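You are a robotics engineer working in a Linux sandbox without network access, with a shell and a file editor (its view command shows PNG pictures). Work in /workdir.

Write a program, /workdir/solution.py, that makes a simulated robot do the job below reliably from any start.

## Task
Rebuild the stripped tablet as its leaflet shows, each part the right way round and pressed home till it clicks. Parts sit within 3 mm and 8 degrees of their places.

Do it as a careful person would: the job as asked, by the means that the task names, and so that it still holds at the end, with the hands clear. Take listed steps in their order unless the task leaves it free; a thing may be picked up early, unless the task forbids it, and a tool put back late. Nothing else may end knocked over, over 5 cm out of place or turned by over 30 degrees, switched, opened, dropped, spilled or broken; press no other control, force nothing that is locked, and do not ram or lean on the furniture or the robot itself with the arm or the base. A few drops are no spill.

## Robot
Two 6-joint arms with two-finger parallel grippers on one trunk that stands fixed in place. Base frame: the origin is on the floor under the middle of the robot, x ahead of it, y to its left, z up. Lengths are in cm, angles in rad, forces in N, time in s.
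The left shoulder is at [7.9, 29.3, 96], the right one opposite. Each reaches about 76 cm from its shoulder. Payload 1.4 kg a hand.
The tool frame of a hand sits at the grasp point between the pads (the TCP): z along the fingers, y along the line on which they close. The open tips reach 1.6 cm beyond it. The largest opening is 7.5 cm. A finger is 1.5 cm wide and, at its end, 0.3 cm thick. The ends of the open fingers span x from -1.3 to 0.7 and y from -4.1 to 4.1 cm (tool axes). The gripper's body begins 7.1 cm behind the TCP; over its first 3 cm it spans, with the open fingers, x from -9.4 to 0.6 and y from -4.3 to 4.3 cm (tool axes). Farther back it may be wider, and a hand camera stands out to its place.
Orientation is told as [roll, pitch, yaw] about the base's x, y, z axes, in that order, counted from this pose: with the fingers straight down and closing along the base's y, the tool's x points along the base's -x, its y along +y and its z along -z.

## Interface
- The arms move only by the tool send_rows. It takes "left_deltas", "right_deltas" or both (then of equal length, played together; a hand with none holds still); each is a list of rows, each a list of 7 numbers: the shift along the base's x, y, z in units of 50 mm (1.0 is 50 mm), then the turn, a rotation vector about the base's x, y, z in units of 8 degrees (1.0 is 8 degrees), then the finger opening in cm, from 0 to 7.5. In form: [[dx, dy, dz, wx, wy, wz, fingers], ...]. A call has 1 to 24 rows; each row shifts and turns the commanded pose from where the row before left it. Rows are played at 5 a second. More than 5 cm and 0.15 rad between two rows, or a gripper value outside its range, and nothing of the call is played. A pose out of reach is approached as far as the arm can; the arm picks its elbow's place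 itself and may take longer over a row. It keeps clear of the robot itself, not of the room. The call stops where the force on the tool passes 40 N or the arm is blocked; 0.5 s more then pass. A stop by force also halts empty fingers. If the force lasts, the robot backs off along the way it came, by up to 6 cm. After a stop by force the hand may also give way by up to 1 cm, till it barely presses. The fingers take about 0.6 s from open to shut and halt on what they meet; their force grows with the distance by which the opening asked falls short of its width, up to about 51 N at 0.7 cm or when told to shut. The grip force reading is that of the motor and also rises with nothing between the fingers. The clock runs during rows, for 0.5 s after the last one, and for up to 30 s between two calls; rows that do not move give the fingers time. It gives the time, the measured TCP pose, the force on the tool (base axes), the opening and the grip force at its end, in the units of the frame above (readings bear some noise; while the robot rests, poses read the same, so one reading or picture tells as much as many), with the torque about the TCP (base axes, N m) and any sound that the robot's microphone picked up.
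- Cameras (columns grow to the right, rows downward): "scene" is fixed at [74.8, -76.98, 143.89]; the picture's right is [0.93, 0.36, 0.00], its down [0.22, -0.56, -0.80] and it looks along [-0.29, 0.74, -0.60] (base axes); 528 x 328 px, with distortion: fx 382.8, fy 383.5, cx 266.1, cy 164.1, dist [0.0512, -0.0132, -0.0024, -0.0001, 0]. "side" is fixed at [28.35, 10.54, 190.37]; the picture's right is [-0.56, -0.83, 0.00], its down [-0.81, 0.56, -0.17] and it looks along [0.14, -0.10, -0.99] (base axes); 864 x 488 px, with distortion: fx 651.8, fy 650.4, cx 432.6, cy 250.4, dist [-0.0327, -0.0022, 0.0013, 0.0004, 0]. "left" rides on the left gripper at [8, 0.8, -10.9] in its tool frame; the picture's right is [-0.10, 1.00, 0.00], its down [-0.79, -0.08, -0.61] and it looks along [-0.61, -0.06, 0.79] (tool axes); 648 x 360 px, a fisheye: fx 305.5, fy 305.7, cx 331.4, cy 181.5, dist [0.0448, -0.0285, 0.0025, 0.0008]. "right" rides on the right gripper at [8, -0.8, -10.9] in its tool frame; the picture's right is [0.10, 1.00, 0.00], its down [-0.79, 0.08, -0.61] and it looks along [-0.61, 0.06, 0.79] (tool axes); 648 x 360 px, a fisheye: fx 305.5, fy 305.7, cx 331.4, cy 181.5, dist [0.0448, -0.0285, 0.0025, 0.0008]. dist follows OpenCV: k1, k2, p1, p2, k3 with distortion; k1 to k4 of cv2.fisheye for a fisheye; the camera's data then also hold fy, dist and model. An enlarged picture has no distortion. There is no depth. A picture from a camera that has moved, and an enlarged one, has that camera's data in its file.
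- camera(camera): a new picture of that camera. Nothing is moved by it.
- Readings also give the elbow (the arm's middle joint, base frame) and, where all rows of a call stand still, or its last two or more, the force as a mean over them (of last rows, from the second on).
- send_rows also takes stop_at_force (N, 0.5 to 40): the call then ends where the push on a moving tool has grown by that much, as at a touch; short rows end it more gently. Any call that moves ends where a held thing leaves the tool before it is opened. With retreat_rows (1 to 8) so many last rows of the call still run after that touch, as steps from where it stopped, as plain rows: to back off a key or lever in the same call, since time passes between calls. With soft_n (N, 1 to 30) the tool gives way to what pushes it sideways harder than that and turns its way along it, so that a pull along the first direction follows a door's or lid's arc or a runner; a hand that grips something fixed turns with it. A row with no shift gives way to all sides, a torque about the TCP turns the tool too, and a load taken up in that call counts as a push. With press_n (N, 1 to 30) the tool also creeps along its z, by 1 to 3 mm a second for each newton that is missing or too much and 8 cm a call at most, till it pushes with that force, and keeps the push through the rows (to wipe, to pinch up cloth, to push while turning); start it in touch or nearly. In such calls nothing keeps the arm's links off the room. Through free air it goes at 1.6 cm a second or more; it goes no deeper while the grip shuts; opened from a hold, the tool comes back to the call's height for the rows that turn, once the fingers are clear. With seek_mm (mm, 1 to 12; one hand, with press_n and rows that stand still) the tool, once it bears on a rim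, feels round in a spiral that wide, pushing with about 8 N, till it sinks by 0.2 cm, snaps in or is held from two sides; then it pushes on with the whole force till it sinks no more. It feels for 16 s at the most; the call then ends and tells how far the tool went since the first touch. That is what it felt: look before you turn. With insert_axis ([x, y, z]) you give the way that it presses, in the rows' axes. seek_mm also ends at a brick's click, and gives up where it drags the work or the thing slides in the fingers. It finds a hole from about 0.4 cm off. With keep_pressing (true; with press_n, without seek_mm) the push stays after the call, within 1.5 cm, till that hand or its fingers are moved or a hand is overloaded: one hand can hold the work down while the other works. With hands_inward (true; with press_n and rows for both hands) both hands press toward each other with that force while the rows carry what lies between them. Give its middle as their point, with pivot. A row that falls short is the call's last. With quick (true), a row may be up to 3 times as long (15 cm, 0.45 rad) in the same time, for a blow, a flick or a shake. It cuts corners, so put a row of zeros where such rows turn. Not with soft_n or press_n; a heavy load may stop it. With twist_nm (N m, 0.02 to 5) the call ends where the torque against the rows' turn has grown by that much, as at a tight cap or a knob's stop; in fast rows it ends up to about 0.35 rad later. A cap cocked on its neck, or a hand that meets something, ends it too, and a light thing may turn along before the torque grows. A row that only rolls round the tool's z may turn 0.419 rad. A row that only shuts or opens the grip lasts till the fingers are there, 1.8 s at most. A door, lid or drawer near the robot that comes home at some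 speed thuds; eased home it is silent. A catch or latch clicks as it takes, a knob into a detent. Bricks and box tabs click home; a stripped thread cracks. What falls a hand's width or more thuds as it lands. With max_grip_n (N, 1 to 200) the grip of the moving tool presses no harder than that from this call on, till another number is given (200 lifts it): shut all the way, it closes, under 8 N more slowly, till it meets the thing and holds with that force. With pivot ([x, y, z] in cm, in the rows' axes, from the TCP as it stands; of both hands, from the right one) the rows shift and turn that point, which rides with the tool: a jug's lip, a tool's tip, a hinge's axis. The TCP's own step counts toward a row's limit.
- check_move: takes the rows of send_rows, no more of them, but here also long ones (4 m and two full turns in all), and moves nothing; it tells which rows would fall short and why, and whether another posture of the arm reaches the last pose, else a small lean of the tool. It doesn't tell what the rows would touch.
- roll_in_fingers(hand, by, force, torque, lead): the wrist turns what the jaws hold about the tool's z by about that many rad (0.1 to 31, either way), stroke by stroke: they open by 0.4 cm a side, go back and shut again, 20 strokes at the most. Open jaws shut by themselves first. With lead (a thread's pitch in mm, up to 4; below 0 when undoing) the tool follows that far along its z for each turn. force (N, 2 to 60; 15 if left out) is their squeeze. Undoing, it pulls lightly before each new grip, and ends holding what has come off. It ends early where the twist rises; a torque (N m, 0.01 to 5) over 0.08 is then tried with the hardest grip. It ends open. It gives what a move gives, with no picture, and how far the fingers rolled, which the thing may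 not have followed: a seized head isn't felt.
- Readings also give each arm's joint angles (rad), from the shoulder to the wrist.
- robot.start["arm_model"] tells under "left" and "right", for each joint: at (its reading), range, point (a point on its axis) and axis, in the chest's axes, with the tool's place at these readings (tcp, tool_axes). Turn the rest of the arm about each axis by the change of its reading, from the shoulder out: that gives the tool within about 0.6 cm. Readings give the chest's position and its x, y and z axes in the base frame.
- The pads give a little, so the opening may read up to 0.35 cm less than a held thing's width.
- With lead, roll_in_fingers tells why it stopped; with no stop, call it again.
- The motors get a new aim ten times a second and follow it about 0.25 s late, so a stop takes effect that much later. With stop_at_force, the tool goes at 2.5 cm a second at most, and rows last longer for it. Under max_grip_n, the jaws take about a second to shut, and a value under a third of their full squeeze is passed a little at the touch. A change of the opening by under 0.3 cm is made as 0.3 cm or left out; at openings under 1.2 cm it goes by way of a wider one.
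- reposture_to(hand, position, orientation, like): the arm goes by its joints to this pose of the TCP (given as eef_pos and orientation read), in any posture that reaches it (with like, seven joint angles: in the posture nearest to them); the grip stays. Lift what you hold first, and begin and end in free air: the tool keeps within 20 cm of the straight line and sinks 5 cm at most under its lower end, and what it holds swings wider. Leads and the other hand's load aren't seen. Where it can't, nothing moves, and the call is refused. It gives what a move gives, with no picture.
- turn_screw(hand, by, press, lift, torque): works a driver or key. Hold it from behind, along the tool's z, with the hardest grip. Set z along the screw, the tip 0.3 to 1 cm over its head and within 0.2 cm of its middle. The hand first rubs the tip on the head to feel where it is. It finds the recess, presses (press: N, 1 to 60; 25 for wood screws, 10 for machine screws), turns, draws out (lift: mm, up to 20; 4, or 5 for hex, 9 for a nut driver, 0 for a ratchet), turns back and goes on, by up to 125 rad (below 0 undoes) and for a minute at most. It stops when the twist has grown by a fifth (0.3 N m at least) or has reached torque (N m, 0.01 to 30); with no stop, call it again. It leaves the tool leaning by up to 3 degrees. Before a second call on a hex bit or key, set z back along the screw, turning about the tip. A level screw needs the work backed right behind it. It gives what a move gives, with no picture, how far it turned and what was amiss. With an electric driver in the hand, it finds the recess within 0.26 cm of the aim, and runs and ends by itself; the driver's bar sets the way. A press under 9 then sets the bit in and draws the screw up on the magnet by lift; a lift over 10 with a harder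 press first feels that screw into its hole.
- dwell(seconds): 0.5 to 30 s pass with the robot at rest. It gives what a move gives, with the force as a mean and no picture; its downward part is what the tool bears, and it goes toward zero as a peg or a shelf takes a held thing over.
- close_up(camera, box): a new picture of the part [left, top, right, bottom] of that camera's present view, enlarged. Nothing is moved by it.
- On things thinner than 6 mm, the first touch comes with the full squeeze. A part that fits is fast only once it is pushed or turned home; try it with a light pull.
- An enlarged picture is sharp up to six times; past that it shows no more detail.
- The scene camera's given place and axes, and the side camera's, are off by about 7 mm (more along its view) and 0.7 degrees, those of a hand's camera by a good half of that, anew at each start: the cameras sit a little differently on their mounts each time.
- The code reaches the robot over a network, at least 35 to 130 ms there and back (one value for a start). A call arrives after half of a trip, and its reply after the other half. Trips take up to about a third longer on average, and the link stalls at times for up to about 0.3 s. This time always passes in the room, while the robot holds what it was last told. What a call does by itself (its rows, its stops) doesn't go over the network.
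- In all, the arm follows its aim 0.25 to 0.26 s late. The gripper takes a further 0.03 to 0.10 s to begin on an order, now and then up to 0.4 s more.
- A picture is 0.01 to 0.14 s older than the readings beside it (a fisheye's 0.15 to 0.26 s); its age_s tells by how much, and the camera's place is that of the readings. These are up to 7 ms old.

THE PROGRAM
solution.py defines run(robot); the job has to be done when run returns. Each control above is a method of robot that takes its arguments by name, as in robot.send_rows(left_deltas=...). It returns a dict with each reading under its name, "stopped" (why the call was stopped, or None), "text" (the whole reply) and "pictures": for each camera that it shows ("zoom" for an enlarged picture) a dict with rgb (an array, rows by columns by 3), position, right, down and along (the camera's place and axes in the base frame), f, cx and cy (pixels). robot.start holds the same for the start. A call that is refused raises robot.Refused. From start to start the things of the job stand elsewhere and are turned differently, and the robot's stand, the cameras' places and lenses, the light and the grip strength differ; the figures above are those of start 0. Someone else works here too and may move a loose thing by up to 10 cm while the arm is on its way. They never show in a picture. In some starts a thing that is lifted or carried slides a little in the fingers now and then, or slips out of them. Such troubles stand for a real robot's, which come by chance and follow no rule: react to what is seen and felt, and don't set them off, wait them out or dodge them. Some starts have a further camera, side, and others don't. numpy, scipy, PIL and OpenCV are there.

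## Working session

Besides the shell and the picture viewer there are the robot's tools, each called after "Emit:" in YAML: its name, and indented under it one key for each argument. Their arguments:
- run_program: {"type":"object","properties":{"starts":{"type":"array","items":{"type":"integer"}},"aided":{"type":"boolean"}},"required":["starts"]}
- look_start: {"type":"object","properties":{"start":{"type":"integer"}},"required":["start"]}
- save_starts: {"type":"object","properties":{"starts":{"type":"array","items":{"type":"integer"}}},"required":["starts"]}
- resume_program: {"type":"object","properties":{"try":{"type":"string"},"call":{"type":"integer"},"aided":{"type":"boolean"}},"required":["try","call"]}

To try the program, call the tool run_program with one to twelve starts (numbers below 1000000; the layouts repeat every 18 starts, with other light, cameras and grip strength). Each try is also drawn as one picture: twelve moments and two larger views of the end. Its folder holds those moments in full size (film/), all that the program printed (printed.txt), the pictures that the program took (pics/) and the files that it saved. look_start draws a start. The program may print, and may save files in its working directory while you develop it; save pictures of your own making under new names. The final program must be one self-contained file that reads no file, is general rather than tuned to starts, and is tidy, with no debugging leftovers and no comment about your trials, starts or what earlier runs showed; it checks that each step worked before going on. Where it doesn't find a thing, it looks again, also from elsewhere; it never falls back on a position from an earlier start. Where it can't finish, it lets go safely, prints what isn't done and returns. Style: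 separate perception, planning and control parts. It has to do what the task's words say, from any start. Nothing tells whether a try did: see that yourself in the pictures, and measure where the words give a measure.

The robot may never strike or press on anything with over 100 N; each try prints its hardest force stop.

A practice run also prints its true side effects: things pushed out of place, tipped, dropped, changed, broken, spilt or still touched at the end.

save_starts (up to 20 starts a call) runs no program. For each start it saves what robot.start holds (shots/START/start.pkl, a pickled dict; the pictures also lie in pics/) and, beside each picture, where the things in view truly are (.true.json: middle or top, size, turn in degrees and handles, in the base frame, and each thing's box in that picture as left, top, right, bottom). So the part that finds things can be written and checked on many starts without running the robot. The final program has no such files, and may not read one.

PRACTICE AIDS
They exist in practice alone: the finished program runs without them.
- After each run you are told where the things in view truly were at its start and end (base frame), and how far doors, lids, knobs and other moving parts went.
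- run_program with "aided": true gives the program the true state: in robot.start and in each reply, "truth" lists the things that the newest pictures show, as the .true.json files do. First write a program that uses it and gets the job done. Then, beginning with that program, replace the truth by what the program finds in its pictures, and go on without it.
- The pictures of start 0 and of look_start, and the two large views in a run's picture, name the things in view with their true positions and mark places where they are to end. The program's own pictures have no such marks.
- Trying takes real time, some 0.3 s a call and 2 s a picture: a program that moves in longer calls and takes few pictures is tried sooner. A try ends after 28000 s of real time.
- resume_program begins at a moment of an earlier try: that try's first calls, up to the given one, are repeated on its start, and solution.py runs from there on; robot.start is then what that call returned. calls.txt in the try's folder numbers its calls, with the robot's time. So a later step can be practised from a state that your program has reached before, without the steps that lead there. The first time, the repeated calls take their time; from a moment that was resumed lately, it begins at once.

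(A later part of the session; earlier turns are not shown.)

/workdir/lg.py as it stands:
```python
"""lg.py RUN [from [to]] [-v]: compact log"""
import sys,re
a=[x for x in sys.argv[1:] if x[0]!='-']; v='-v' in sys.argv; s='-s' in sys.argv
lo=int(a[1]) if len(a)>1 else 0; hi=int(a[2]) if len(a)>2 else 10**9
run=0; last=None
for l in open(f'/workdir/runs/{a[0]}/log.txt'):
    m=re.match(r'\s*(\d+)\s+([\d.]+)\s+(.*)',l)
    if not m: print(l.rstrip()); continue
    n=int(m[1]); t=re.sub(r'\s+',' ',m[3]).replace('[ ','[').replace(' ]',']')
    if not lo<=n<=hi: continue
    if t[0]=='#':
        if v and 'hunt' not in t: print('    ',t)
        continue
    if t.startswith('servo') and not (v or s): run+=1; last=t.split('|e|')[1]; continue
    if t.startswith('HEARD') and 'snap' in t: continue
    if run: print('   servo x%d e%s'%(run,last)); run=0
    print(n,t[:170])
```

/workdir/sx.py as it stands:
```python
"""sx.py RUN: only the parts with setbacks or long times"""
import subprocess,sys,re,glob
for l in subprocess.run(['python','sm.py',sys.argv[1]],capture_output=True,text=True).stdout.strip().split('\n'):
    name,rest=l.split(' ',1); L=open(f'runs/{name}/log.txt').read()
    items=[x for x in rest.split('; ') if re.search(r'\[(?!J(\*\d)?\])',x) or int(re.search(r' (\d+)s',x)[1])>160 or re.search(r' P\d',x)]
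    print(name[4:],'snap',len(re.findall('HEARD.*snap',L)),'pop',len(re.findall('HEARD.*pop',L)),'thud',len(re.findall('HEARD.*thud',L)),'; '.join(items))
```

Emit:
run_program:
  starts: [108,109,110,111,112,113,114,115,116,117,118,119]
  aided: true

```text
start 108: the program ran to its end; ended at 1776 s after 1448 calls; force stops 0; side effects: none; picture: runs/038_start108/film.png
truly, at the start (base frame, cm): tablet main board middle [55.5, -11.2, 75.6], turned -104.0 degrees; tablet socket board middle [53.0, -20.7, 75.7], turned -104.0 degrees; large shield can middle [50.0, -6.2, 75.5], turned -104.0 degrees; small shield can middle [48.7, -11.3, 75.5], turned -104.0 degrees; copper heat sink middle [47.1, -17.8, 75.5], turned -104.0 degrees; tablet ribbon middle [61.9, -27.9, 75.6], turned -106.0 degrees; rear camera middle [42.3, 49.1, 75.8], turned -80.0 degrees; selfie camera middle [43.1, 45.0, 75.7], turned -80.0 degrees; modem middle [45.4, -24.4, 75.6], turned -104.0 degrees; headphone socket middle [43.8, 40.7, 75.7], turned -80.0 degrees; vibration motor middle [51.6, -26.3, 75.6], turned -104.0 degrees; antenna middle [44.8, 35.6, 75.7], turned -80.0 degrees; antenna middle [50.2, 38.1, 75.7], turned -80.0 degrees; tablet speaker middle [48.3, 48.3, 75.8], turned -80.0 degrees; tablet speaker middle [49.2, 43.4, 75.8], turned -80.0 degrees; tablet battery middle [63.9, -22.6, 75.7], turned 30.0 degrees
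truly, at the end (base frame, cm): tablet main board middle [59.1, 13.3, 74.7], turned -88.0 degrees; tablet socket board middle [47.1, 12.9, 74.8], turned -88.0 degrees; large shield can middle [59.6, 14.7, 75.0], turned -88.0 degrees; small shield can middle [59.7, 11.5, 75.0], turned -88.0 degrees; copper heat sink middle [59.7, 13.3, 75.3], turned -88.0 degrees; tablet ribbon middle [52.5, 13.1, 75.0], turned -88.0 degrees; rear camera middle [59.0, 22.5, 74.9], turned -87.0 degrees; selfie camera middle [59.7, 19.7, 74.8], turned -88.0 degrees; modem middle [54.8, 22.6, 74.8], turned -88.0 degrees; headphone socket middle [54.2, 2.6, 74.9], turned -87.0 degrees; vibration motor middle [52.9, 4.7, 74.8], turned -91.0 degrees; antenna middle [60.5, 6.0, 74.8], turned -88.0 degrees; antenna middle [57.6, 3.7, 74.8], turned -88.0 degrees; tablet speaker middle [48.9, 3.8, 74.9], turned -88.0 degrees; tablet speaker middle [48.4, 22.2, 74.9], turned -88.0 degrees; tablet battery middle [52.6, 9.1, 74.9], turned -88.0 degrees
Done: every part has clicked home.
calls 1448 pics 454 clock 1776 real 3722 cpu 235

start 109: the program ran to its end; ended at 1469 s after 1174 calls; force stops 0; side effects: none; picture: runs/038_start109/film.png
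truly, at the start (base frame, cm): tablet main board middle [35.1, -15.2, 75.6], turned -90.0 degrees; tablet socket board middle [35.1, -25.0, 75.7], turned -90.0 degrees; large shield can middle [28.6, -11.7, 75.5], turned -90.0 degrees; small shield can middle [28.6, -16.9, 75.5], turned -90.0 degrees; copper heat sink middle [28.6, -23.6, 75.5], turned -90.0 degrees; tablet ribbon middle [45.5, -29.6, 75.6], turned -90.0 degrees; rear camera middle [27.3, 49.4, 75.8], turned -94.0 degrees; selfie camera middle [27.0, 45.2, 75.7], turned -94.0 degrees; modem middle [28.6, -30.5, 75.6], turned -90.0 degrees; headphone socket middle [26.7, 40.8, 75.7], turned -94.0 degrees; vibration motor middle [35.1, -30.8, 75.6], turned -90.0 degrees; antenna middle [26.3, 35.7, 75.7], turned -94.0 degrees; antenna middle [32.1, 36.8, 75.7], turned -94.0 degrees; tablet speaker middle [32.9, 47.2, 75.8], turned -94.0 degrees; tablet speaker middle [32.5, 42.2, 75.8], turned -94.0 degrees; tablet battery middle [28.5, 7.6, 74.9], turned -143.0 degrees
truly, at the end (base frame, cm): tablet main board middle [44.4, 7.8, 74.7], turned -90.0 degrees; tablet socket board middle [32.4, 7.8, 74.8], turned -90.0 degrees; large shield can middle [45.0, 9.2, 75.0], turned -90.0 degrees; small shield can middle [45.0, 6.0, 75.0], turned -90.0 degrees; copper heat sink middle [45.0, 7.8, 75.3], turned -90.0 degrees; tablet ribbon middle [37.9, 7.8, 75.0], turned -90.0 degrees; rear camera middle [44.7, 17.0, 74.9], turned -91.0 degrees; selfie camera middle [45.3, 14.1, 74.8], turned -91.0 degrees; modem middle [40.5, 17.2, 74.8], turned -90.0 degrees; headphone socket middle [39.2, -2.8, 74.9], turned -91.0 degrees; vibration motor middle [38.0, -0.6, 74.8], turned -91.0 degrees; antenna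 middle [42.6, -1.8, 74.8], turned -90.0 degrees; antenna middle [45.6, 0.3, 74.8], turned -90.0 degrees; tablet speaker middle [34.0, -1.4, 74.9], turned -91.0 degrees; tablet speaker middle [34.1, 17.0, 74.9], turned -90.0 degrees; tablet battery middle [22.3, -2.5, 74.5], turned 178.0 degrees
Not done (right hand out of reach, approached as far as the arm can: row 2 (row 2: the arm would meet the robot's body; short by 0.7 cm and 0.035 rad)): battery, cover.
calls 1174 pics 344 clock 1469 real 3260 cpu 229

start 110: the program ran to its end; ended at 2482 s after 1900 calls; force stops 0; side effects: none; picture: runs/038_start110/film.png
truly, at the start (base frame, cm): tablet main board middle [58.3, -27.3, 75.6], turned -102.0 degrees; tablet socket board middle [56.3, -36.9, 75.7], turned -102.0 degrees; large shield can middle [52.7, -22.6, 75.5], turned -102.0 degrees; small shield can middle [51.6, -27.7, 75.5], turned -102.0 degrees; copper heat sink middle [50.3, -34.3, 75.5], turned -102.0 degrees; tablet ribbon middle [65.5, -43.6, 75.6], turned -102.0 degrees; rear camera middle [48.1, 37.8, 75.8], turned -107.0 degrees; selfie camera middle [46.9, 33.8, 75.7], turned -107.0 degrees; modem middle [48.9, -41.0, 75.6], turned -102.0 degrees; headphone socket middle [45.7, 29.6, 75.7], turned -107.0 degrees; vibration motor middle [55.2, -42.7, 75.6], turned -102.0 degrees; antenna middle [44.2, 24.6, 75.7], turned -107.0 degrees; antenna middle [50.1, 24.5, 75.7], turned -107.0 degrees; tablet speaker middle [53.1, 34.4, 75.8], turned -107.0 degrees; tablet speaker middle [51.7, 29.6, 75.8], turned -107.0 degrees; tablet battery middle [44.4, -16.7, 74.5], turned -90.0 degrees
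truly, at the end (base frame, cm): tablet main board middle [60.3, 0.6, 74.7], turned -65.0 degrees; tablet socket board middle [49.5, -4.4, 74.8], turned -65.0 degrees; large shield can middle [60.3, 2.2, 75.0], turned -65.0 degrees; small shield can middle [61.6, -0.7, 75.0], turned -65.0 degrees; copper heat sink middle [60.9, 0.9, 75.3], turned -65.0 degrees; tablet ribbon middle [54.4, -2.1, 75.0], turned -65.0 degrees; rear camera middle [56.7, 9.1, 74.9], turned -66.0 degrees; selfie camera middle [58.4, 6.8, 74.8], turned -66.0 degrees; modem middle [52.8, 7.5, 74.8], turned -65.0 degrees; headphone socket middle [60.1, -11.2, 74.9], turned -65.0 degrees; vibration motor middle [58.1, -9.7, 74.8], turned -65.0 degrees; antenna middle [62.8, -8.8, 74.8], turned -66.0 degrees; antenna middle [64.5, -5.6, 74.8], turned -66.0 degrees; tablet speaker middle [54.8, -12.1, 74.9], turned -65.0 degrees; tablet speaker middle [47.0, 4.6, 74.9], turned -65.0 degrees; tablet battery middle [56.0, -5.8, 74.9], turned -65.0 degrees
Done: every part has clicked home.
calls 1900 pics 579 clock 2482 real 4599 cpu 315

start 111: the program ran to its end; ended at 1505 s after 1157 calls; force stops 0; side effects: none; picture: runs/038_start111/film.png
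truly, at the start (base frame, cm): tablet main board middle [41.5, -26.3, 75.6], turned -87.0 degrees; tablet socket board middle [42.1, -36.1, 75.7], turned -87.0 degrees; large shield can middle [34.8, -23.3, 75.5], turned -87.0 degrees; small shield can middle [35.1, -28.5, 75.5], turned -87.0 degrees; copper heat sink middle [35.5, -35.2, 75.5], turned -87.0 degrees; tablet ribbon middle [52.7, -40.2, 75.6], turned -87.0 degrees; rear camera middle [36.6, 33.0, 75.8], turned -91.0 degrees; selfie camera middle [36.5, 28.7, 75.7], turned -91.0 degrees; modem middle [36.0, -42.1, 75.6], turned -87.0 degrees; headphone socket middle [36.4, 24.4, 75.7], turned -91.0 degrees; vibration motor middle [42.5, -42.0, 75.6], turned -87.0 degrees; antenna middle [36.3, 19.2, 75.7], turned -91.0 degrees; antenna middle [42.1, 20.6, 75.7], turned -91.0 degrees; tablet speaker middle [42.3, 31.0, 75.8], turned -91.0 degrees; tablet speaker middle [42.2, 26.0, 75.8], turned -91.0 degrees; tablet battery middle [41.1, -1.8, 75.0], turned 21.0 degrees
truly, at the end (base frame, cm): tablet main board middle [51.4, -2.3, 74.7], turned -90.0 degrees; tablet socket board middle [39.4, -2.4, 74.8], turned -90.0 degrees; large shield can middle [52.0, -0.9, 75.0], turned -90.0 degrees; small shield can middle [52.0, -4.1, 75.0], turned -90.0 degrees; copper heat sink middle [52.0, -2.3, 75.3], turned -90.0 degrees; tablet ribbon middle [44.9, -2.4, 75.0], turned -90.0 degrees; rear camera middle [51.6, 6.9, 74.9], turned -89.0 degrees; selfie camera middle [52.2, 4.1, 74.8], turned -90.0 degrees; modem middle [47.4, 7.0, 74.8], turned -90.0 degrees; headphone socket middle [46.3, -13.0, 74.9], turned -89.0 degrees; vibration motor middle [45.1, -10.8, 74.8], turned -90.0 degrees; antenna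 middle [49.7, -11.9, 74.8], turned -90.0 degrees; antenna middle [52.7, -9.7, 74.8], turned -90.0 degrees; tablet speaker middle [41.1, -11.6, 74.9], turned -90.0 degrees; tablet speaker middle [41.0, 6.8, 74.9], turned -90.0 degrees; tablet battery middle [44.8, 1.6, 74.9], turned -90.0 degrees
Done: every part has clicked home.
calls 1157 pics 366 clock 1505 real 3260 cpu 195

start 112: the program ran to its end; ended at 1962 s after 1549 calls; force stops 0; side effects: none; picture: runs/038_start112/film.png
truly, at the start (base frame, cm): tablet main board middle [45.9, -16.8, 75.6], turned -90.0 degrees; tablet socket board middle [45.9, -26.6, 75.7], turned -90.0 degrees; large shield can middle [39.4, -13.4, 75.5], turned -90.0 degrees; small shield can middle [39.4, -18.6, 75.5], turned -90.0 degrees; copper heat sink middle [39.4, -25.3, 75.5], turned -90.0 degrees; tablet ribbon middle [56.3, -31.2, 75.6], turned -90.0 degrees; rear camera middle [40.2, 46.2, 75.8], turned -86.0 degrees; selfie camera middle [40.5, 41.9, 75.7], turned -86.0 degrees; modem middle [39.4, -32.2, 75.6], turned -90.0 degrees; headphone socket middle [40.9, 37.6, 75.7], turned -86.0 degrees; vibration motor middle [45.9, -32.5, 75.6], turned -90.0 degrees; antenna middle [41.2, 32.4, 75.7], turned -86.0 degrees; antenna middle [46.9, 34.4, 75.7], turned -86.0 degrees; tablet speaker middle [46.1, 44.8, 75.8], turned -86.0 degrees; tablet speaker middle [46.5, 39.8, 75.8], turned -86.0 degrees; tablet battery middle [70.9, 15.0, 74.5], turned -169.0 degrees
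truly, at the end (base frame, cm): tablet main board middle [58.3, 7.3, 74.7], turned -91.0 degrees; tablet socket board middle [46.3, 7.5, 74.8], turned -91.0 degrees; large shield can middle [58.9, 8.7, 75.0], turned -92.0 degrees; small shield can middle [58.8, 5.5, 75.0], turned -92.0 degrees; copper heat sink middle [58.9, 7.3, 75.3], turned -92.0 degrees; tablet ribbon middle [51.7, 7.4, 75.0], turned -91.0 degrees; rear camera middle [58.7, 16.5, 74.9], turned -91.0 degrees; selfie camera middle [59.2, 13.7, 74.8], turned -92.0 degrees; modem middle [54.5, 16.8, 74.8], turned -91.0 degrees; headphone socket middle [52.8, -3.2, 74.9], turned -92.0 degrees; vibration motor middle [51.7, -1.0, 74.8], turned -92.0 degrees; antenna middle [56.3, -2.3, 74.8], turned -91.0 degrees; antenna middle [59.3, -0.1, 74.8], turned -92.0 degrees; tablet speaker middle [47.7, -1.7, 74.9], turned -91.0 degrees; tablet speaker middle [48.1, 16.7, 74.9], turned -91.0 degrees; tablet battery middle [51.8, 11.4, 74.9], turned -91.0 degrees
Done: every part has clicked home.
calls 1549 pics 464 clock 1962 real 3893 cpu 252

start 113: the program ran to its end; ended at 1408 s after 1086 calls; force stops 0; side effects: none; picture: runs/038_start113/film.png
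truly, at the start (base frame, cm): tablet main board middle [42.6, -27.5, 75.6], turned -86.0 degrees; tablet socket board middle [43.3, -37.2, 75.7], turned -86.0 degrees; large shield can middle [35.9, -24.5, 75.5], turned -86.0 degrees; small shield can middle [36.2, -29.7, 75.5], turned -86.0 degrees; copper heat sink middle [36.7, -36.4, 75.5], turned -86.0 degrees; tablet ribbon middle [54.0, -41.1, 75.6], turned -86.0 degrees; rear camera middle [33.3, 28.8, 75.8], turned -88.0 degrees; selfie camera middle [33.5, 24.6, 75.7], turned -88.0 degrees; modem middle [37.2, -43.2, 75.6], turned -86.0 degrees; headphone socket middle [33.6, 20.3, 75.7], turned -88.0 degrees; vibration motor middle [43.7, -43.1, 75.6], turned -86.0 degrees; antenna middle [33.7, 15.1, 75.7], turned -88.0 degrees; antenna middle [39.4, 16.8, 75.7], turned -88.0 degrees; tablet speaker middle [39.1, 27.2, 75.8], turned -88.0 degrees; tablet speaker middle [39.3, 22.2, 75.8], turned -88.0 degrees; tablet battery middle [56.5, -19.8, 75.2], turned 28.0 degrees
truly, at the end (base frame, cm): tablet main board middle [49.1, -2.0, 74.7], turned -90.0 degrees; tablet socket board middle [37.1, -2.0, 74.8], turned -90.0 degrees; large shield can middle [49.7, -0.6, 75.0], turned -90.0 degrees; small shield can middle [49.7, -3.8, 75.0], turned -90.0 degrees; copper heat sink middle [49.7, -2.0, 75.3], turned -90.0 degrees; tablet ribbon middle [42.6, -2.0, 75.0], turned -90.0 degrees; rear camera middle [49.3, 7.2, 74.9], turned -90.0 degrees; selfie camera middle [49.9, 4.4, 74.8], turned -90.0 degrees; modem middle [45.1, 7.4, 74.8], turned -90.0 degrees; headphone socket middle [43.9, -12.6, 74.9], turned -90.0 degrees; vibration motor middle [42.7, -10.4, 74.8], turned -90.0 degrees; antenna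 middle [47.3, -11.6, 74.8], turned -90.0 degrees; antenna middle [50.3, -9.4, 74.8], turned -90.0 degrees; tablet speaker middle [38.7, -11.2, 74.9], turned -90.0 degrees; tablet speaker middle [38.7, 7.2, 74.9], turned -90.0 degrees; tablet battery middle [42.5, -6.0, 74.9], turned -90.0 degrees
Done: every part has clicked home.
calls 1086 pics 351 clock 1408 real 3113 cpu 183

start 114: the program ran to its end; ended at 1548 s after 1209 calls; force stops 0; side effects: none; picture: runs/038_start114/film.png
truly, at the start (base frame, cm): tablet main board middle [43.2, -22.1, 75.6], turned -94.0 degrees; tablet socket board middle [42.5, -31.8, 75.7], turned -94.0 degrees; large shield can middle [37.0, -18.2, 75.5], turned -94.0 degrees; small shield can middle [36.6, -23.4, 75.5], turned -94.0 degrees; copper heat sink middle [36.2, -30.0, 75.5], turned -94.0 degrees; tablet ribbon middle [52.5, -37.2, 75.6], turned -94.0 degrees; rear camera middle [33.5, 35.3, 75.8], turned -86.0 degrees; selfie camera middle [33.8, 31.1, 75.7], turned -86.0 degrees; modem middle [35.7, -36.9, 75.6], turned -94.0 degrees; headphone socket middle [34.1, 26.7, 75.7], turned -86.0 degrees; vibration motor middle [42.1, -37.7, 75.6], turned -94.0 degrees; antenna middle [34.5, 21.5, 75.7], turned -86.0 degrees; antenna middle [40.1, 23.5, 75.7], turned -86.0 degrees; tablet speaker middle [39.4, 33.9, 75.8], turned -86.0 degrees; tablet speaker middle [39.7, 28.9, 75.8], turned -86.0 degrees; tablet battery middle [45.5, 9.2, 75.1], turned -43.0 degrees
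truly, at the end (base frame, cm): tablet main board middle [53.4, 3.1, 74.7], turned -91.0 degrees; tablet socket board middle [41.4, 3.2, 74.8], turned -90.0 degrees; large shield can middle [54.0, 4.5, 75.0], turned -90.0 degrees; small shield can middle [54.0, 1.3, 75.0], turned -91.0 degrees; copper heat sink middle [54.0, 3.1, 75.3], turned -91.0 degrees; tablet ribbon middle [46.9, 3.2, 75.0], turned -91.0 degrees; rear camera middle [53.7, 12.3, 74.9], turned -91.0 degrees; selfie camera middle [54.3, 9.5, 74.8], turned -90.0 degrees; modem middle [49.5, 12.6, 74.8], turned -90.0 degrees; headphone socket middle [48.1, -7.4, 74.9], turned -90.0 degrees; vibration motor middle [47.0, -5.2, 74.8], turned -91.0 degrees; antenna middle [51.5, -6.4, 74.8], turned -91.0 degrees; antenna middle [54.6, -4.3, 74.8], turned -91.0 degrees; tablet speaker middle [42.9, -6.0, 74.9], turned -91.0 degrees; tablet speaker middle [43.1, 12.4, 74.9], turned -90.0 degrees; tablet battery middle [46.9, 7.2, 74.9], turned -90.0 degrees
Done: every part has clicked home.
calls 1209 pics 369 clock 1548 real 3311 cpu 219

start 115: the program ran to its end; ended at 1534 s after 1301 calls; force stops 0; side effects: none; picture: runs/038_start115/film.png
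truly, at the start (base frame, cm): tablet main board middle [47.2, -3.1, 75.6], turned -84.0 degrees; tablet socket board middle [48.3, -12.8, 75.7], turned -84.0 degrees; large shield can middle [40.3, -0.4, 75.5], turned -84.0 degrees; small shield can middle [40.9, -5.5, 75.5], turned -84.0 degrees; copper heat sink middle [41.7, -12.2, 75.5], turned -84.0 degrees; tablet ribbon middle [59.1, -16.3, 75.6], turned -84.0 degrees; rear camera middle [28.3, 50.2, 75.8], turned -69.0 degrees; selfie camera middle [29.9, 46.2, 75.7], turned -69.0 degrees; modem middle [42.4, -19.1, 75.6], turned -84.0 degrees; headphone socket middle [31.4, 42.2, 75.7], turned -69.0 degrees; vibration motor middle [48.9, -18.6, 75.6], turned -84.0 degrees; antenna middle [33.3, 37.3, 75.7], turned -69.0 degrees; antenna middle [38.1, 40.9, 75.7], turned -69.0 degrees; tablet speaker middle [34.3, 50.5, 75.8], turned -69.0 degrees; tablet speaker middle [36.2, 45.9, 75.8], turned -69.0 degrees; tablet battery middle [61.0, 10.9, 74.5], turned 147.0 degrees
truly, at the end (base frame, cm): tablet main board middle [49.3, 17.9, 74.7], turned -91.0 degrees; tablet socket board middle [37.3, 18.0, 74.8], turned -91.0 degrees; large shield can middle [49.9, 19.3, 75.0], turned -91.0 degrees; small shield can middle [49.9, 16.1, 75.0], turned -91.0 degrees; copper heat sink middle [49.9, 17.9, 75.3], turned -91.0 degrees; tablet ribbon middle [42.7, 18.0, 75.0], turned -90.0 degrees; rear camera middle [49.6, 27.1, 74.9], turned -91.0 degrees; selfie camera middle [50.2, 24.3, 74.8], turned -92.0 degrees; modem middle [45.4, 27.3, 74.8], turned -91.0 degrees; headphone socket middle [43.9, 7.4, 74.9], turned -92.0 degrees; vibration motor middle [42.8, 9.6, 74.8], turned -86.0 degrees; antenna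 middle [50.4, 10.5, 74.8], turned -92.0 degrees; antenna middle [47.4, 8.3, 74.8], turned -91.0 degrees; tablet speaker middle [38.8, 8.8, 74.9], turned -91.0 degrees; tablet speaker middle [39.0, 27.2, 75.0], turned -89.0 degrees; tablet battery middle [42.7, 22.0, 74.9], turned -90.0 degrees
Done: every part has clicked home.
calls 1301 pics 404 clock 1534 real 3272 cpu 169

start 116: the program ran to its end; ended at 1674 s after 1401 calls; force stops 0; side effects: none; picture: runs/038_start116/film.png
truly, at the start (base frame, cm): tablet main board middle [47.4, -23.1, 75.6], turned -117.0 degrees; tablet socket board middle [42.9, -31.8, 75.7], turned -117.0 degrees; large shield can middle [43.1, -17.1, 75.5], turned -117.0 degrees; small shield can middle [40.8, -21.7, 75.5], turned -117.0 degrees; copper heat sink middle [37.7, -27.7, 75.5], turned -117.0 degrees; tablet ribbon middle [50.0, -40.7, 75.6], turned -117.0 degrees; rear camera middle [28.7, 40.0, 75.8], turned -89.0 degrees; selfie camera middle [28.8, 35.7, 75.7], turned -89.0 degrees; modem middle [34.6, -33.8, 75.6], turned -117.0 degrees; headphone socket middle [28.9, 31.4, 75.7], turned -89.0 degrees; vibration motor middle [40.2, -37.0, 75.6], turned -117.0 degrees; antenna middle [29.0, 26.2, 75.7], turned -89.0 degrees; antenna middle [34.7, 27.9, 75.7], turned -89.0 degrees; tablet speaker middle [34.5, 38.3, 75.8], turned -89.0 degrees; tablet speaker middle [34.6, 33.3, 75.8], turned -89.0 degrees; tablet battery middle [32.1, -5.0, 74.8], turned -56.0 degrees
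truly, at the end (base frame, cm): tablet main board middle [49.0, 3.0, 74.7], turned -91.0 degrees; tablet socket board middle [37.0, 3.3, 74.8], turned -91.0 degrees; large shield can middle [49.7, 4.4, 75.0], turned -91.0 degrees; small shield can middle [49.6, 1.2, 75.0], turned -91.0 degrees; copper heat sink middle [49.6, 3.0, 75.3], turned -91.0 degrees; tablet ribbon middle [42.5, 3.2, 75.0], turned -91.0 degrees; rear camera middle [49.5, 12.2, 74.9], turned -91.0 degrees; selfie camera middle [50.0, 9.4, 74.8], turned -91.0 degrees; modem middle [45.3, 12.5, 74.8], turned -91.0 degrees; headphone socket middle [43.6, -7.5, 74.9], turned -91.0 degrees; vibration motor middle [42.4, -5.3, 74.8], turned -88.0 degrees; antenna middle [47.0, -6.6, 74.8], turned -91.0 degrees; antenna middle [50.1, -4.4, 74.8], turned -91.0 degrees; tablet speaker middle [38.4, -6.0, 74.9], turned -91.0 degrees; tablet speaker middle [38.9, 12.4, 74.9], turned -91.0 degrees; tablet battery middle [42.5, 7.2, 74.9], turned -91.0 degrees
Done: every part has clicked home.
calls 1401 pics 454 clock 1674 real 3569 cpu 224

start 117: the program ran to its end; ended at 1540 s after 1168 calls; force stops 0; side effects: none; picture: runs/038_start117/film.png
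truly, at the start (base frame, cm): tablet main board middle [38.3, -20.9, 75.6], turned -95.0 degrees; tablet socket board middle [37.5, -30.7, 75.7], turned -95.0 degrees; large shield can middle [32.1, -16.9, 75.5], turned -95.0 degrees; small shield can middle [31.7, -22.1, 75.5], turned -95.0 degrees; copper heat sink middle [31.1, -28.8, 75.5], turned -95.0 degrees; tablet ribbon middle [47.4, -36.2, 75.6], turned -95.0 degrees; rear camera middle [32.3, 45.0, 75.8], turned -125.0 degrees; selfie camera middle [29.8, 41.5, 75.7], turned -125.0 degrees; modem middle [30.5, -35.7, 75.6], turned -95.0 degrees; headphone socket middle [27.3, 37.9, 75.7], turned -125.0 degrees; vibration motor middle [37.0, -36.5, 75.6], turned -95.0 degrees; antenna middle [24.4, 33.7, 75.7], turned -125.0 degrees; antenna middle [30.0, 31.7, 75.7], turned -125.0 degrees; tablet speaker middle [35.9, 40.2, 75.8], turned -125.0 degrees; tablet speaker middle [33.1, 36.1, 75.8], turned -125.0 degrees; tablet battery middle [27.7, 1.4, 74.9], turned -106.0 degrees
truly, at the end (base frame, cm): tablet main board middle [44.6, 3.0, 74.7], turned -90.0 degrees; tablet socket board middle [32.6, 3.0, 74.8], turned -90.0 degrees; large shield can middle [45.2, 4.4, 75.0], turned -90.0 degrees; small shield can middle [45.2, 1.2, 75.0], turned -90.0 degrees; copper heat sink middle [45.2, 3.0, 75.3], turned -90.0 degrees; tablet ribbon middle [38.1, 3.0, 75.0], turned -90.0 degrees; rear camera middle [44.8, 12.2, 74.9], turned -89.0 degrees; selfie camera middle [45.4, 9.4, 74.8], turned -89.0 degrees; modem middle [40.6, 12.4, 74.8], turned -89.0 degrees; headphone socket middle [39.5, -7.6, 74.9], turned -90.0 degrees; vibration motor middle [38.3, -5.4, 74.8], turned -87.0 degrees;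 antenna middle [42.9, -6.6, 74.8], turned -90.0 degrees; antenna middle [45.9, -4.4, 74.8], turned -90.0 degrees; tablet speaker middle [34.3, -6.2, 74.9], turned -90.0 degrees; tablet speaker middle [34.2, 12.2, 74.9], turned -89.0 degrees; tablet battery middle [38.0, 7.0, 74.9], turned -90.0 degrees
Done: every part has clicked home.
calls 1168 pics 368 clock 1540 real 3394 cpu 242

start 118: the program ran to its end; ended at 1686 s after 1274 calls; force stops 0; side effects: none; picture: runs/038_start118/film.png
truly, at the start (base frame, cm): tablet main board middle [34.0, -19.3, 75.6], turned -82.0 degrees; tablet socket board middle [35.4, -29.0, 75.7], turned -82.0 degrees; large shield can middle [27.1, -16.8, 75.5], turned -82.0 degrees; small shield can middle [27.8, -22.0, 75.5], turned -82.0 degrees; copper heat sink middle [28.8, -28.6, 75.5], turned -82.0 degrees; tablet ribbon middle [46.3, -32.1, 75.6], turned -82.0 degrees; rear camera middle [23.2, 46.9, 75.8], turned -89.0 degrees; selfie camera middle [23.3, 42.7, 75.7], turned -89.0 degrees; modem middle [29.8, -35.4, 75.6], turned -82.0 degrees; headphone socket middle [23.3, 38.3, 75.7], turned -89.0 degrees; vibration motor middle [36.3, -34.8, 75.6], turned -82.0 degrees; antenna middle [23.4, 33.1, 75.7], turned -89.0 degrees; antenna middle [29.1, 34.8, 75.7], turned -89.0 degrees; tablet speaker middle [29.0, 45.2, 75.8], turned -89.0 degrees; tablet speaker middle [29.1, 40.2, 75.8], turned -89.0 degrees; tablet battery middle [54.2, 4.8, 74.5], turned -64.0 degrees
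truly, at the end (base frame, cm): tablet main board middle [44.3, 7.8, 74.7], turned -90.0 degrees; tablet socket board middle [32.3, 7.9, 74.8], turned -90.0 degrees; large shield can middle [44.9, 9.2, 75.0], turned -91.0 degrees; small shield can middle [44.9, 6.0, 75.0], turned -90.0 degrees; copper heat sink middle [44.9, 7.8, 75.3], turned -90.0 degrees; tablet ribbon middle [37.8, 7.9, 75.0], turned -91.0 degrees; rear camera middle [44.6, 17.0, 74.9], turned -91.0 degrees; selfie camera middle [45.2, 14.2, 74.8], turned -91.0 degrees; modem middle [40.4, 17.3, 74.8], turned -90.0 degrees; headphone socket middle [39.0, -2.7, 74.9], turned -91.0 degrees; vibration motor middle [37.9, -0.5, 74.8], turned -90.0 degrees; antenna middle [42.4, -1.7, 74.8], turned -91.0 degrees; antenna middle [45.5, 0.4, 74.8], turned -90.0 degrees; tablet speaker middle [33.8, -1.3, 74.9], turned -90.0 degrees; tablet speaker middle [34.0, 17.1, 74.9], turned -90.0 degrees; tablet battery middle [37.7, 11.9, 74.9], turned -90.0 degrees
Done: every part has clicked home.
calls 1274 pics 373 clock 1686 real 3411 cpu 233

start 119: the program ran to its end; ended at 1829 s after 1511 calls; force stops 0; side effects: none; picture: runs/038_start119/film.png
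truly, at the start (base frame, cm): tablet main board middle [56.6, -19.5, 75.6], turned -96.0 degrees; tablet socket board middle [55.5, -29.3, 75.7], turned -96.0 degrees; large shield can middle [50.5, -15.4, 75.5], turned -96.0 degrees; small shield can middle [50.0, -20.6, 75.5], turned -96.0 degrees; copper heat sink middle [49.2, -27.2, 75.5], turned -96.0 degrees; tablet ribbon middle [65.3, -35.0, 75.6], turned -96.0 degrees; rear camera middle [46.3, 37.4, 75.8], turned -84.0 degrees; selfie camera middle [46.8, 33.2, 75.7], turned -84.0 degrees; modem middle [48.5, -34.1, 75.6], turned -96.0 degrees; headphone socket middle [47.2, 28.9, 75.7], turned -84.0 degrees; vibration motor middle [54.9, -35.1, 75.6], turned -96.0 degrees; antenna middle [47.7, 23.7, 75.7], turned -84.0 degrees; antenna middle [53.3, 25.8, 75.7], turned -84.0 degrees; tablet speaker middle [52.3, 36.1, 75.8], turned -84.0 degrees; tablet speaker middle [52.8, 31.2, 75.8], turned -84.0 degrees; tablet battery middle [73.2, -12.5, 74.8], turned -14.0 degrees
truly, at the end (base frame, cm): tablet main board middle [63.1, 2.4, 74.7], turned -95.0 degrees; tablet socket board middle [51.1, 3.4, 74.8], turned -95.0 degrees; large shield can middle [63.8, 3.8, 75.0], turned -95.0 degrees; small shield can middle [63.5, 0.6, 75.0], turned -96.0 degrees; copper heat sink middle [63.7, 2.4, 75.3], turned -95.0 degrees; tablet ribbon middle [56.5, 2.9, 75.0], turned -96.0 degrees; rear camera middle [64.0, 11.6, 74.9], turned -95.0 degrees; selfie camera middle [64.4, 8.7, 74.8], turned -95.0 degrees; modem middle [59.8, 12.1, 74.8], turned -95.0 degrees; headphone socket middle [57.0, -7.7, 74.9], turned -95.0 degrees; vibration motor middle [56.0, -5.4, 74.8], turned -90.0 degrees; antenna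 middle [63.7, -5.1, 74.8], turned -94.0 degrees; antenna middle [60.5, -7.0, 74.8], turned -94.0 degrees; tablet speaker middle [52.0, -5.9, 74.9], turned -95.0 degrees; tablet speaker middle [53.4, 12.4, 74.9], turned -94.0 degrees; tablet battery middle [56.2, -1.0, 74.9], turned -95.0 degrees
Done: every part has clicked home.
calls 1511 pics 470 clock 1829 real 3840 cpu 232
```

```bash
cd /workdir; python sx.py 038 | cut -c1-420; grep -n "== fit battery" runs/038_start109/log.txt; python lg.py 038_start109 1000 1200 -v | grep -v "sight\|measure" | cut -c1-230 | head -70
```

```text
start108 snap 18 pop 0 thud 0 clea@61 79s [shell or a tray has moved]; ribb@570 104s L2 [slid]; mode@657 97s L2 f18 [slid]; batt@1163 58s f12 [slid]; cove@1317 161s L2 f30 [shell or a tray has moved]
start109 snap 16 pop 0 thud 0 selfcame@536 60s L2 [selfie camera can't be taken]; batt@1045 177s L27 [battery has moved,battery is out of reach*3,right hand out of reach, app*24,battery can't be taken as pl*2]
start110 snap 18 pop 0 thud 0 clea@49 297s L2 [J*4,battery is not where it was,shell or a tray has moved,battery has moved]; clea@211 104s [shell or a tray has moved*2]; mainboar@276 298s L3 l17 f24 [J*6,out of reach,slid]; ribb@764 109s L3 [slid]; rearcame@1022 101s L2 l4 [slid]; ante@1253 130s L2 [slid]; batt@1686 89s L2 f12 [battery has moved]; cove@1752 206s f24 [J*6,shell or a tray has moved]
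start111 snap 18 pop 0 thud 0 clea@92 90s l3 [shell or a tray has moved]; cove@1080 97s L2 f24 [cover has moved]
start112 snap 19 pop 1 thud 0 clea@61 19s [shell or a tray has moved]; smalcan@274 149s L3 l5 [J,fingers missed small can]; rearcame@794 159s L2 [held thing left tool,rear camera is not in finger]; batt@1292 153s P4 f18 [POP]; cove@1407 189s L2 l5 f30 [shell or a tray has moved]
start113 snap 18 pop 0 thud 0 ante@638 118s L3 [J,work is not where it was]
start114 snap 18 pop 0 thud 0 clea@106 23s [shell or a tray has moved]; mode@472 153s L3 f18 [held thing left tool,modem is not in fingers]; cove@1109 125s f24 [shell or a tray has moved]
start115 snap 18 pop 0 thud 0 sockboar@112 125s L3 f12 [fingers missed socket board]; mode@461 109s L2 f24 [slid]; moto@651 94s L2 [motor is not where it was]
start116 snap 18 pop 0 thud 0 mode@425 316s L3 l17 f18 [slid*2,J*11,modem could not be laid in i]
start117 snap 18 pop 0 thud 0 mode@402 196s L4 f24 [held thing left tool,modem is not in fingers,slid*2,out of reach]; ante@740 88s L3 [antenna can't be taken as pl,J*2]
start118 snap 18 pop 0 thud 1 ribb@346 211s L2 [THUD,held thing left tool,ribbon is not in fingers,fingers missed ribbon,slid]; mode@465 127s L2 f24 [held thing left tool,modem is not in fingers]; selfcame@555 67s [selfie camera is out of reac]; batt@964 59s f12 [slid]; batt@1015 239s L5 f18 [held thing left tool*3,battery is not in fingers*3]
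start119 snap 18 pop 0 thud 0 clea@58 88s [shell or a tray has moved]; mainboar@131 201s L2 l8 f24 [J*3,slid]; ante@966 123s L2 [slid]; batt@1277 180s L2 f18; cove@1420 121s f24 [shell or a tray has moved]
922: 997 1231.0 CHECKPOINT 997 == fit battery pics 320 real 2874s cpu 174s
969:1045 1284.4 CHECKPOINT 1045 == fit battery pics 335 real 2986s cpu 178s
1002 servo [0.748 0.023 -0.002 -0.031 0.004] z -0.17 |e| 3.9
1004 servo [-0.109 0.117 -0.002 0.006 0.002] z -0.18 |e| 0.8
1007 servo [-0.209 0.138 0.001 0.008 0.002] z 0.18 |e| 0.9
1009 closed w 5.54 tips at [-0.002 -0.157 0.328]
1016 servo [0.556 -0.238 -0.012 -0.022 -0.002] z -0.01 |e| 12.2
1018 servo [0.167 -0.024 -0.003 -0.007 -0.001] z -0.06 |e| 3.4
1020 servo [0.117 -0.039 -0.004 -0.005 0.001] z -0.06 |e| 2.5
1022 servo [0.051 0.01 -0.004 -0.002 -0.] z -0.06 |e| 1.1
1025 landed [0.022 -0.007 0.101 0. 0.002 -0.] gap 0.10 drop 0.00
1029 lies [0.02 0.009 0. 0. 0. -0.]
1034 servo [0.767 -0.245 -0.021 -0.025 -0.001] z 0.14 |e| 2.7
1036 servo [-0.071 -0.157 -0. 0.003 -0.001] z -0.02 |e| 0.6
1040 pushed 12 lag 3.1 tip [-0.128 0.107 0.484]
1041 pushed 18 lag 4.3 tip [-0.103 0.154 0.368]
1045 DONE battery [0.009 0.023 0. 0. 0. 0.] 
1045 CHECKPOINT 1045 == fit battery pics 335 real 2986s cpu 178s
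1045 route left cost 0.1 + 0.8 pitch 10 at [-0. -0.4 0.24] w 5.6 open 6.1 7.5 final tilt 0.00
1048 SETBACK the battery has moved
1048 haul inf against inf None
1048 SETBACK the battery is out of reach
1054 oddity 0.093 [32.78 -11.949 75.05]
1057 found battery 0.82 [22.513 -2.058 74.128] yaw 179 tilt 1
1057 haul inf against inf None
1057 SETBACK the battery is out of reach
1060 oddity 0.134 [32.883 -13.649 75.05]
1063 oddity 0.129 [32.879 -11.899 75.05]
1063 found battery 0.90 [22.505 -1.962 74.076] yaw 178 tilt 0
1063 haul inf against inf None
1063 SETBACK the battery is out of reach
1066 oddity 0.096 [32.78 -12.299 75.05]
1069 oddity 0.104 [28.287 -15.159 75.05]
1069 found battery 0.74 [22.526 -2.026 74.104] yaw 178 tilt 3
1069 route right cost 0.1 + 0.1 pitch 10 at [0. 0.4 0.24] w 5.6 open 6.6 7.5 [8. -12.5 -0.35 -0. -0. -1.571] tilt 0.00
1073 SETBACK right hand out of reach, approached as far as the arm can: row 9 (row 9: the arm would meet the robot's body; short by 0.3 cm and 0.07 rad)
1073 route right cost 1.1 + 0.1 pitch 10 at [0. 0.675 0.405] w 5.6 open 6.6 7.5 [8. -12.5 -0.35 -0. -0. -1.571] tilt 0.00
1076 SETBACK the battery can't be taken as planned
1076 haul inf against 6.2 None
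1076 route right cost 6.2 + 0.3 pitch 30 at [-0. -2.3 0.715] w 5.6 open 6.6 7.5 [12. 12.5 -0.35 0. 0. 1.571] tilt 0.00
1079 SETBACK the battery can't be taken as planned
1079 haul inf against 6.7 None
1079 route right cost 6.7 + 0.3 pitch 30 at [-0. -0.7 0.715] w 5.6 open 6.6 7.5 [12. 12.5 -0.35 0. 0. 1.571] tilt 0.00
1083 SETBACK right hand out of reach, approached as far as the arm can: row 1 (row 1: the arm would meet the robot's body; short by 0.5 cm and 0.052 rad)
1083 haul inf against 8.2 None
1083 route right cost 8.2 + 0.3 pitch 30 at [-0. -0.7 0.715] w 5.6 open 6.6 7.5 [12. 12.5 -0.35 0. 0. 1.571] tilt 0.00
1087 SETBACK right hand out of reach, approached as far as the arm can: row 1 (row 1: the arm would meet the robot's body; short by 0.4 cm and 0.017 rad)
1087 haul inf against 9.7 None
1087 route right cost 9.7 + 0.3 pitch 30 at [-0. -0.7 0.715] w 5.6 open 6.6 7.5 [12. 12.5 -0.35 0. 0. 1.571] tilt 0.00
1091 SETBACK right hand out of reach, approached as far as the arm can: row 2 (row 2: the arm would meet the robot's body; short by 1.6 cm and 0.07 rad)
1091 haul inf against 11.2 None
1091 route right cost 11.2 + 0.3 pitch 30 at [-0. -0.7 0.715] w 5.6 open 6.6 7.5 [12. 12.5 -0.35 0. 0. 1.571] tilt 0.00
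1095 SETBACK right hand out of reach, approached as far as the arm can: row 2 (row 2: the arm would meet the robot's body; short by 0.6 cm and 0.017 rad)
1095 haul inf against 12.7 None
1095 route right cost 12.7 + 0.3 pitch 30 at [-0. -0.7 0.715] w 5.6 open 6.6 7.5 [12. 12.5 -0.35 0. 0. 1.571] tilt 0.00
1099 SETBACK right hand out of reach, approached as far as the arm can: row 2 (row 2: the arm would meet the robot's body; short by 0.9 cm and 0.035 rad)
1099 haul inf against 14.2 None
1099 route right cost 14.2 + 0.3 pitch 30 at [-0. -0.7 0.715] w 5.6 open 6.6 7.5 [12. 12.5 -0.35 0. 0. 1.571] tilt 0.00
1103 SETBACK right hand out of reach, approached as far as the arm can: row 1 (row 1: the arm would meet the robot's body; short by 0.5 cm and 0.017 rad)
1103 haul inf against 15.7 None
1103 route right cost 15.7 + 0.3 pitch 30 at [-0. -0.7 0.715] w 5.6 open 6.6 7.5 [12. 12.5 -0.35 0. 0. 1.571] tilt 0.00
1107 SETBACK right hand out of reach, approached as far as the arm can: row 1 (row 1: the arm would meet the robot's body; short by 0.7 cm and 0.017 rad)
1107 haul inf against 17.2 None
1107 route right cost 17.2 + 0.3 pitch 30 at [-0. -0.7 0.715] w 5.6 open 6.6 7.5 [12. 12.5 -0.35 0. 0. 1.571] tilt 0.00
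1111 SETBACK right hand out of reach, approached as far as the arm can: row 2 (row 2: the arm would meet the robot's body; short by 1.2 cm and 0.052 rad)
1111 haul inf against 18.7 None
1111 route right cost 18.7 + 0.3 pitch 30 at [-0. -0.7 0.715] w 5.6 open 6.6 7.5 [12. 12.5 -0.35 0. 0. 1.571] tilt 0.00
1115 SETBACK right hand out of reach, approached as far as the arm can: row 1 (row 1: the arm would meet the robot's body; short by 0.6 cm and 0.017 rad)
1115 haul inf against 20.2 None
1115 route right cost 20.2 + 0.3 pitch 30 at [-0. -0.7 0.715] w 5.6 open 6.6 7.5 [12. 12.5 -0.35 0. 0. 1.571] tilt 0.00
1119 SETBACK right hand out of reach, approached as far as the arm can: row 2 (row 2: the arm would meet the robot's body; short by 1.2 cm and 0.052 rad)
1119 haul inf against 21.7 None
```

```bash
cd /workdir; cat src/30_kinematics.py; python lg.py 038_start109 0 130 -v | grep -v "sight\|measure\|servo\|hunt" | cut -c1-200; grep -h "out of reach, appr" runs/0[23]*/log.txt | sed 's/.*row [0-9]*: //; s/; short.*//' | sort | uniq -c; grep -l "meet the robot's body" runs/*/log.txt
```

```text
# ============================================================================
# Planning
# ============================================================================

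JOINTS = [0, 1, 3, 4, 5, 6]     # the six real joints among the seven readings
DOWN = np.diag([-1.0, 1.0, -1.0])   # the tool's axes with the fingers straight down
OPEN = 7.5                      # the fingers' widest opening
STIFFNESS = np.array([8000, 8000, 8000, 1000, 1000, 1000.0])    # of the joints, in N cm per radian
SIGHT_LINE = np.array([-0.41, 0, 0.91])     # through the middle of the close view, in the hand's axes


class Chain:
    """One arm: a turning base, three joints in its plane, and two at the wrist."""

    def __init__(self, start, side):
        model = start["arm_model"][side]
        chest = pose(start["chest position"], np.array(start["chest axes"]).T)
        self.limits = np.array(model["range"])[JOINTS]
        self.points = apply(chest, np.array(model["point"])[JOINTS])
        self.axes = unit(np.array(model["axis"])[JOINTS] @ chest[:3, :3].T)
        self.tool = chest @ pose(model["tcp"], Rotation.from_matrix(np.array(model["tool_axes"]).T).as_matrix())
        self.tool, self.points, self.axes = self.frames(-np.array(model["at"])[JOINTS])
        self.wrist = np.array([self.points[5, 0], self.points[4, 1], self.points[4, 2]])
        self.limits[2, 0] = -np.arctan2(*(self.points[3] - self.points[2])[[0, 2]])     # a straight elbow

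    def within(self, q, margin):
        """The nearest joint angles that keep a margin from the limits."""
        return np.clip(q, self.limits[:, 0] + margin, self.limits[:, 1] - margin)

    def frames(self, q):
        """The tool's pose and every joint's point and axis at the angles q."""
        T, points, axes = np.eye(4), [], []
        for point, axis, angle in zip(self.points, self.axes, q):
            points.append(apply(T, point))
            axes.append(T[:3, :3] @ axis)
            R = turn(axis * angle)
            T = T @ pose(point - R @ point, R)
        return T @ self.tool, np.array(points), np.array(axes)

    def forward(self, q):
        return self.frames(q)[0]

    def jacobian(self, q):
        """Shift of the TCP and turn of the tool (base axes) per radian of each joint."""
        T, points, axes = self.frames(q)
        return np.vstack([np.cross(axes, T[:3, 3] - points).T, axes.T])

    def lever(self, q, point):
        """Shift of a point that rides with the tool, per radian of each joint."""
        _, points, axes = self.frames(q)
        return np.cross(axes, point - points).T

    def inverse(self, T):
        """Joint angles for a tool pose, and the room left to the nearest limit:
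        cm of stretch, or tenths of a radian at a joint. Below zero it is out of reach."""
        base, shoulder, elbow, forearm = self.points[:4]
        wrist = apply(T @ inv(self.tool), self.wrist)
        azimuth = np.arctan2(wrist[1] - base[1], wrist[0] - base[0])
        plane = turn((0, 0, -azimuth))
        z = plane @ T[:3, 2]
        lean = np.arctan2(z[0], z[2]) % (2 * np.pi)
        span = (plane @ (wrist - base) + base - shoulder
                - (self.wrist[2] - forearm[2]) * np.array([np.sin(lean), 0, np.cos(lean)]))[[0, 2]]
        upper, lower = (elbow - shoulder)[[0, 2]], (forearm - elbow)[[0, 2]]
        a, b, c = (np.linalg.norm(v) for v in (upper, lower, span))
        bend = np.arccos(np.clip((c * c - a * a - b * b) / (2 * a * b), -1, 1))
        q = np.zeros(6)
        q[0] = azimuth * self.axes[0, 2]
        q[1] = np.arctan2(*span) - np.arctan2(b * np.sin(bend), a + b * np.cos(bend))
        q[2] = bend - np.arctan2(*lower)
        q[3] = lean - q[1] - q[2]
        q[4] = np.arccos(np.clip(z[1] * self.tool[1, 2], -1, 1))
        R = turn((0, 0, azimuth)) @ turn((0, lean, 0)) @ turn(self.axes[4] * q[4])
        q[5] = rotvec(R.T @ T[:3, :3] @ self.tool[:3, :3].T) @ self.axes[5]
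        margins = np.minimum(q - self.limits[:, 0], self.limits[:, 1] - q)
        return q, min(a + b - c, 10 * margins.min())

    def solve(self, T):
        """Joint angles that match a pose within reach exactly."""
        q = self.inverse(T)[0]
        for _ in range(2):
            now = self.forward(q)
            error = np.r_[T[:3, 3] - now[:3, 3], rotvec(T[:3, :3] @ now[:3, :3].T)]
            q = q + np.clip(np.linalg.lstsq(self.jacobian(q), error, rcond=1e-5)[0], -0.01, 0.01)
        return q
     #1 locate shell side 0.77 1009
     #2 locate large tray side 0.88 763
     #3 locate small tray side 0.95 785
     #4 locate cover side 0.95 517
     #4 locate cover side 0.88 478
39 mount left [0.061 -0.214 -0.007]
51 mount right [0.164 -0.216 0.119]
55 oddity 0.268 [31.574 5.109 74.95]
55 found battery 0.82 [28.733 7.986 74.531] yaw -143 tilt 4
58 oddity 0.364 [38.475 -9.836 75.05]
58 found battery 0.94 [34.525 -6.53 75.032] yaw -108 tilt 9
58 CHECKPOINT 58 surveyed pics 36 real 528s cpu 88s
58 == clear battery [28.733 7.986 74.531]
58 route left cost 0.0 + 0.1 pitch 10 at [-0. -0.4 0.24] w 5.6 open 6.6 7.5 [4. -12.5 -0.35 -0. -0. -1.571] tilt 0.00
72 closed w 5.54 tips at [-0.002 -0.248 0.298]
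85 landed [0.05 -0.145 -0.039 -0.003 0.003 0.001] gap -0.06 drop 0.00
89 lies [0.048 -0.146 0. 0. 0. -0.002]
89 == clear battery [34.525 -6.53 75.032]
89 route left cost 0.1 + 0.0 pitch 10 at [-0. -0.4 0.24] w 5.6 open 6.6 7.5 [-17. -4. -0.35 0. 0. 0.] tilt 0.00
113 closed w 5.54 tips at [0.011 -0.301 0.355]
126 landed [0.022 0.264 0.054 -0.001 -0.004 -0.001] gap 0.04 drop 0.00
130 lies [0.032 0.285 0. 0. 0. -0.001]
130 shell at [0. 0. 0. 0. 0. 0.]
130 CHECKPOINT 130 == fit main board pics 60 real 692s cpu 98s
130 route left cost 0.5 + 0.2 pitch 20 at [-0.25 0. -0.12] w 4.0 open 5.0 6.0 final tilt 0.00
    127 joint 4 at its end (1 is at the shoulder)
      3 the arm can't take that pose from this posture
     39 the arm would meet the other arm
     37 the arm would meet the robot's body
runs/027_start61/log.txt
runs/038_start109/log.txt
```

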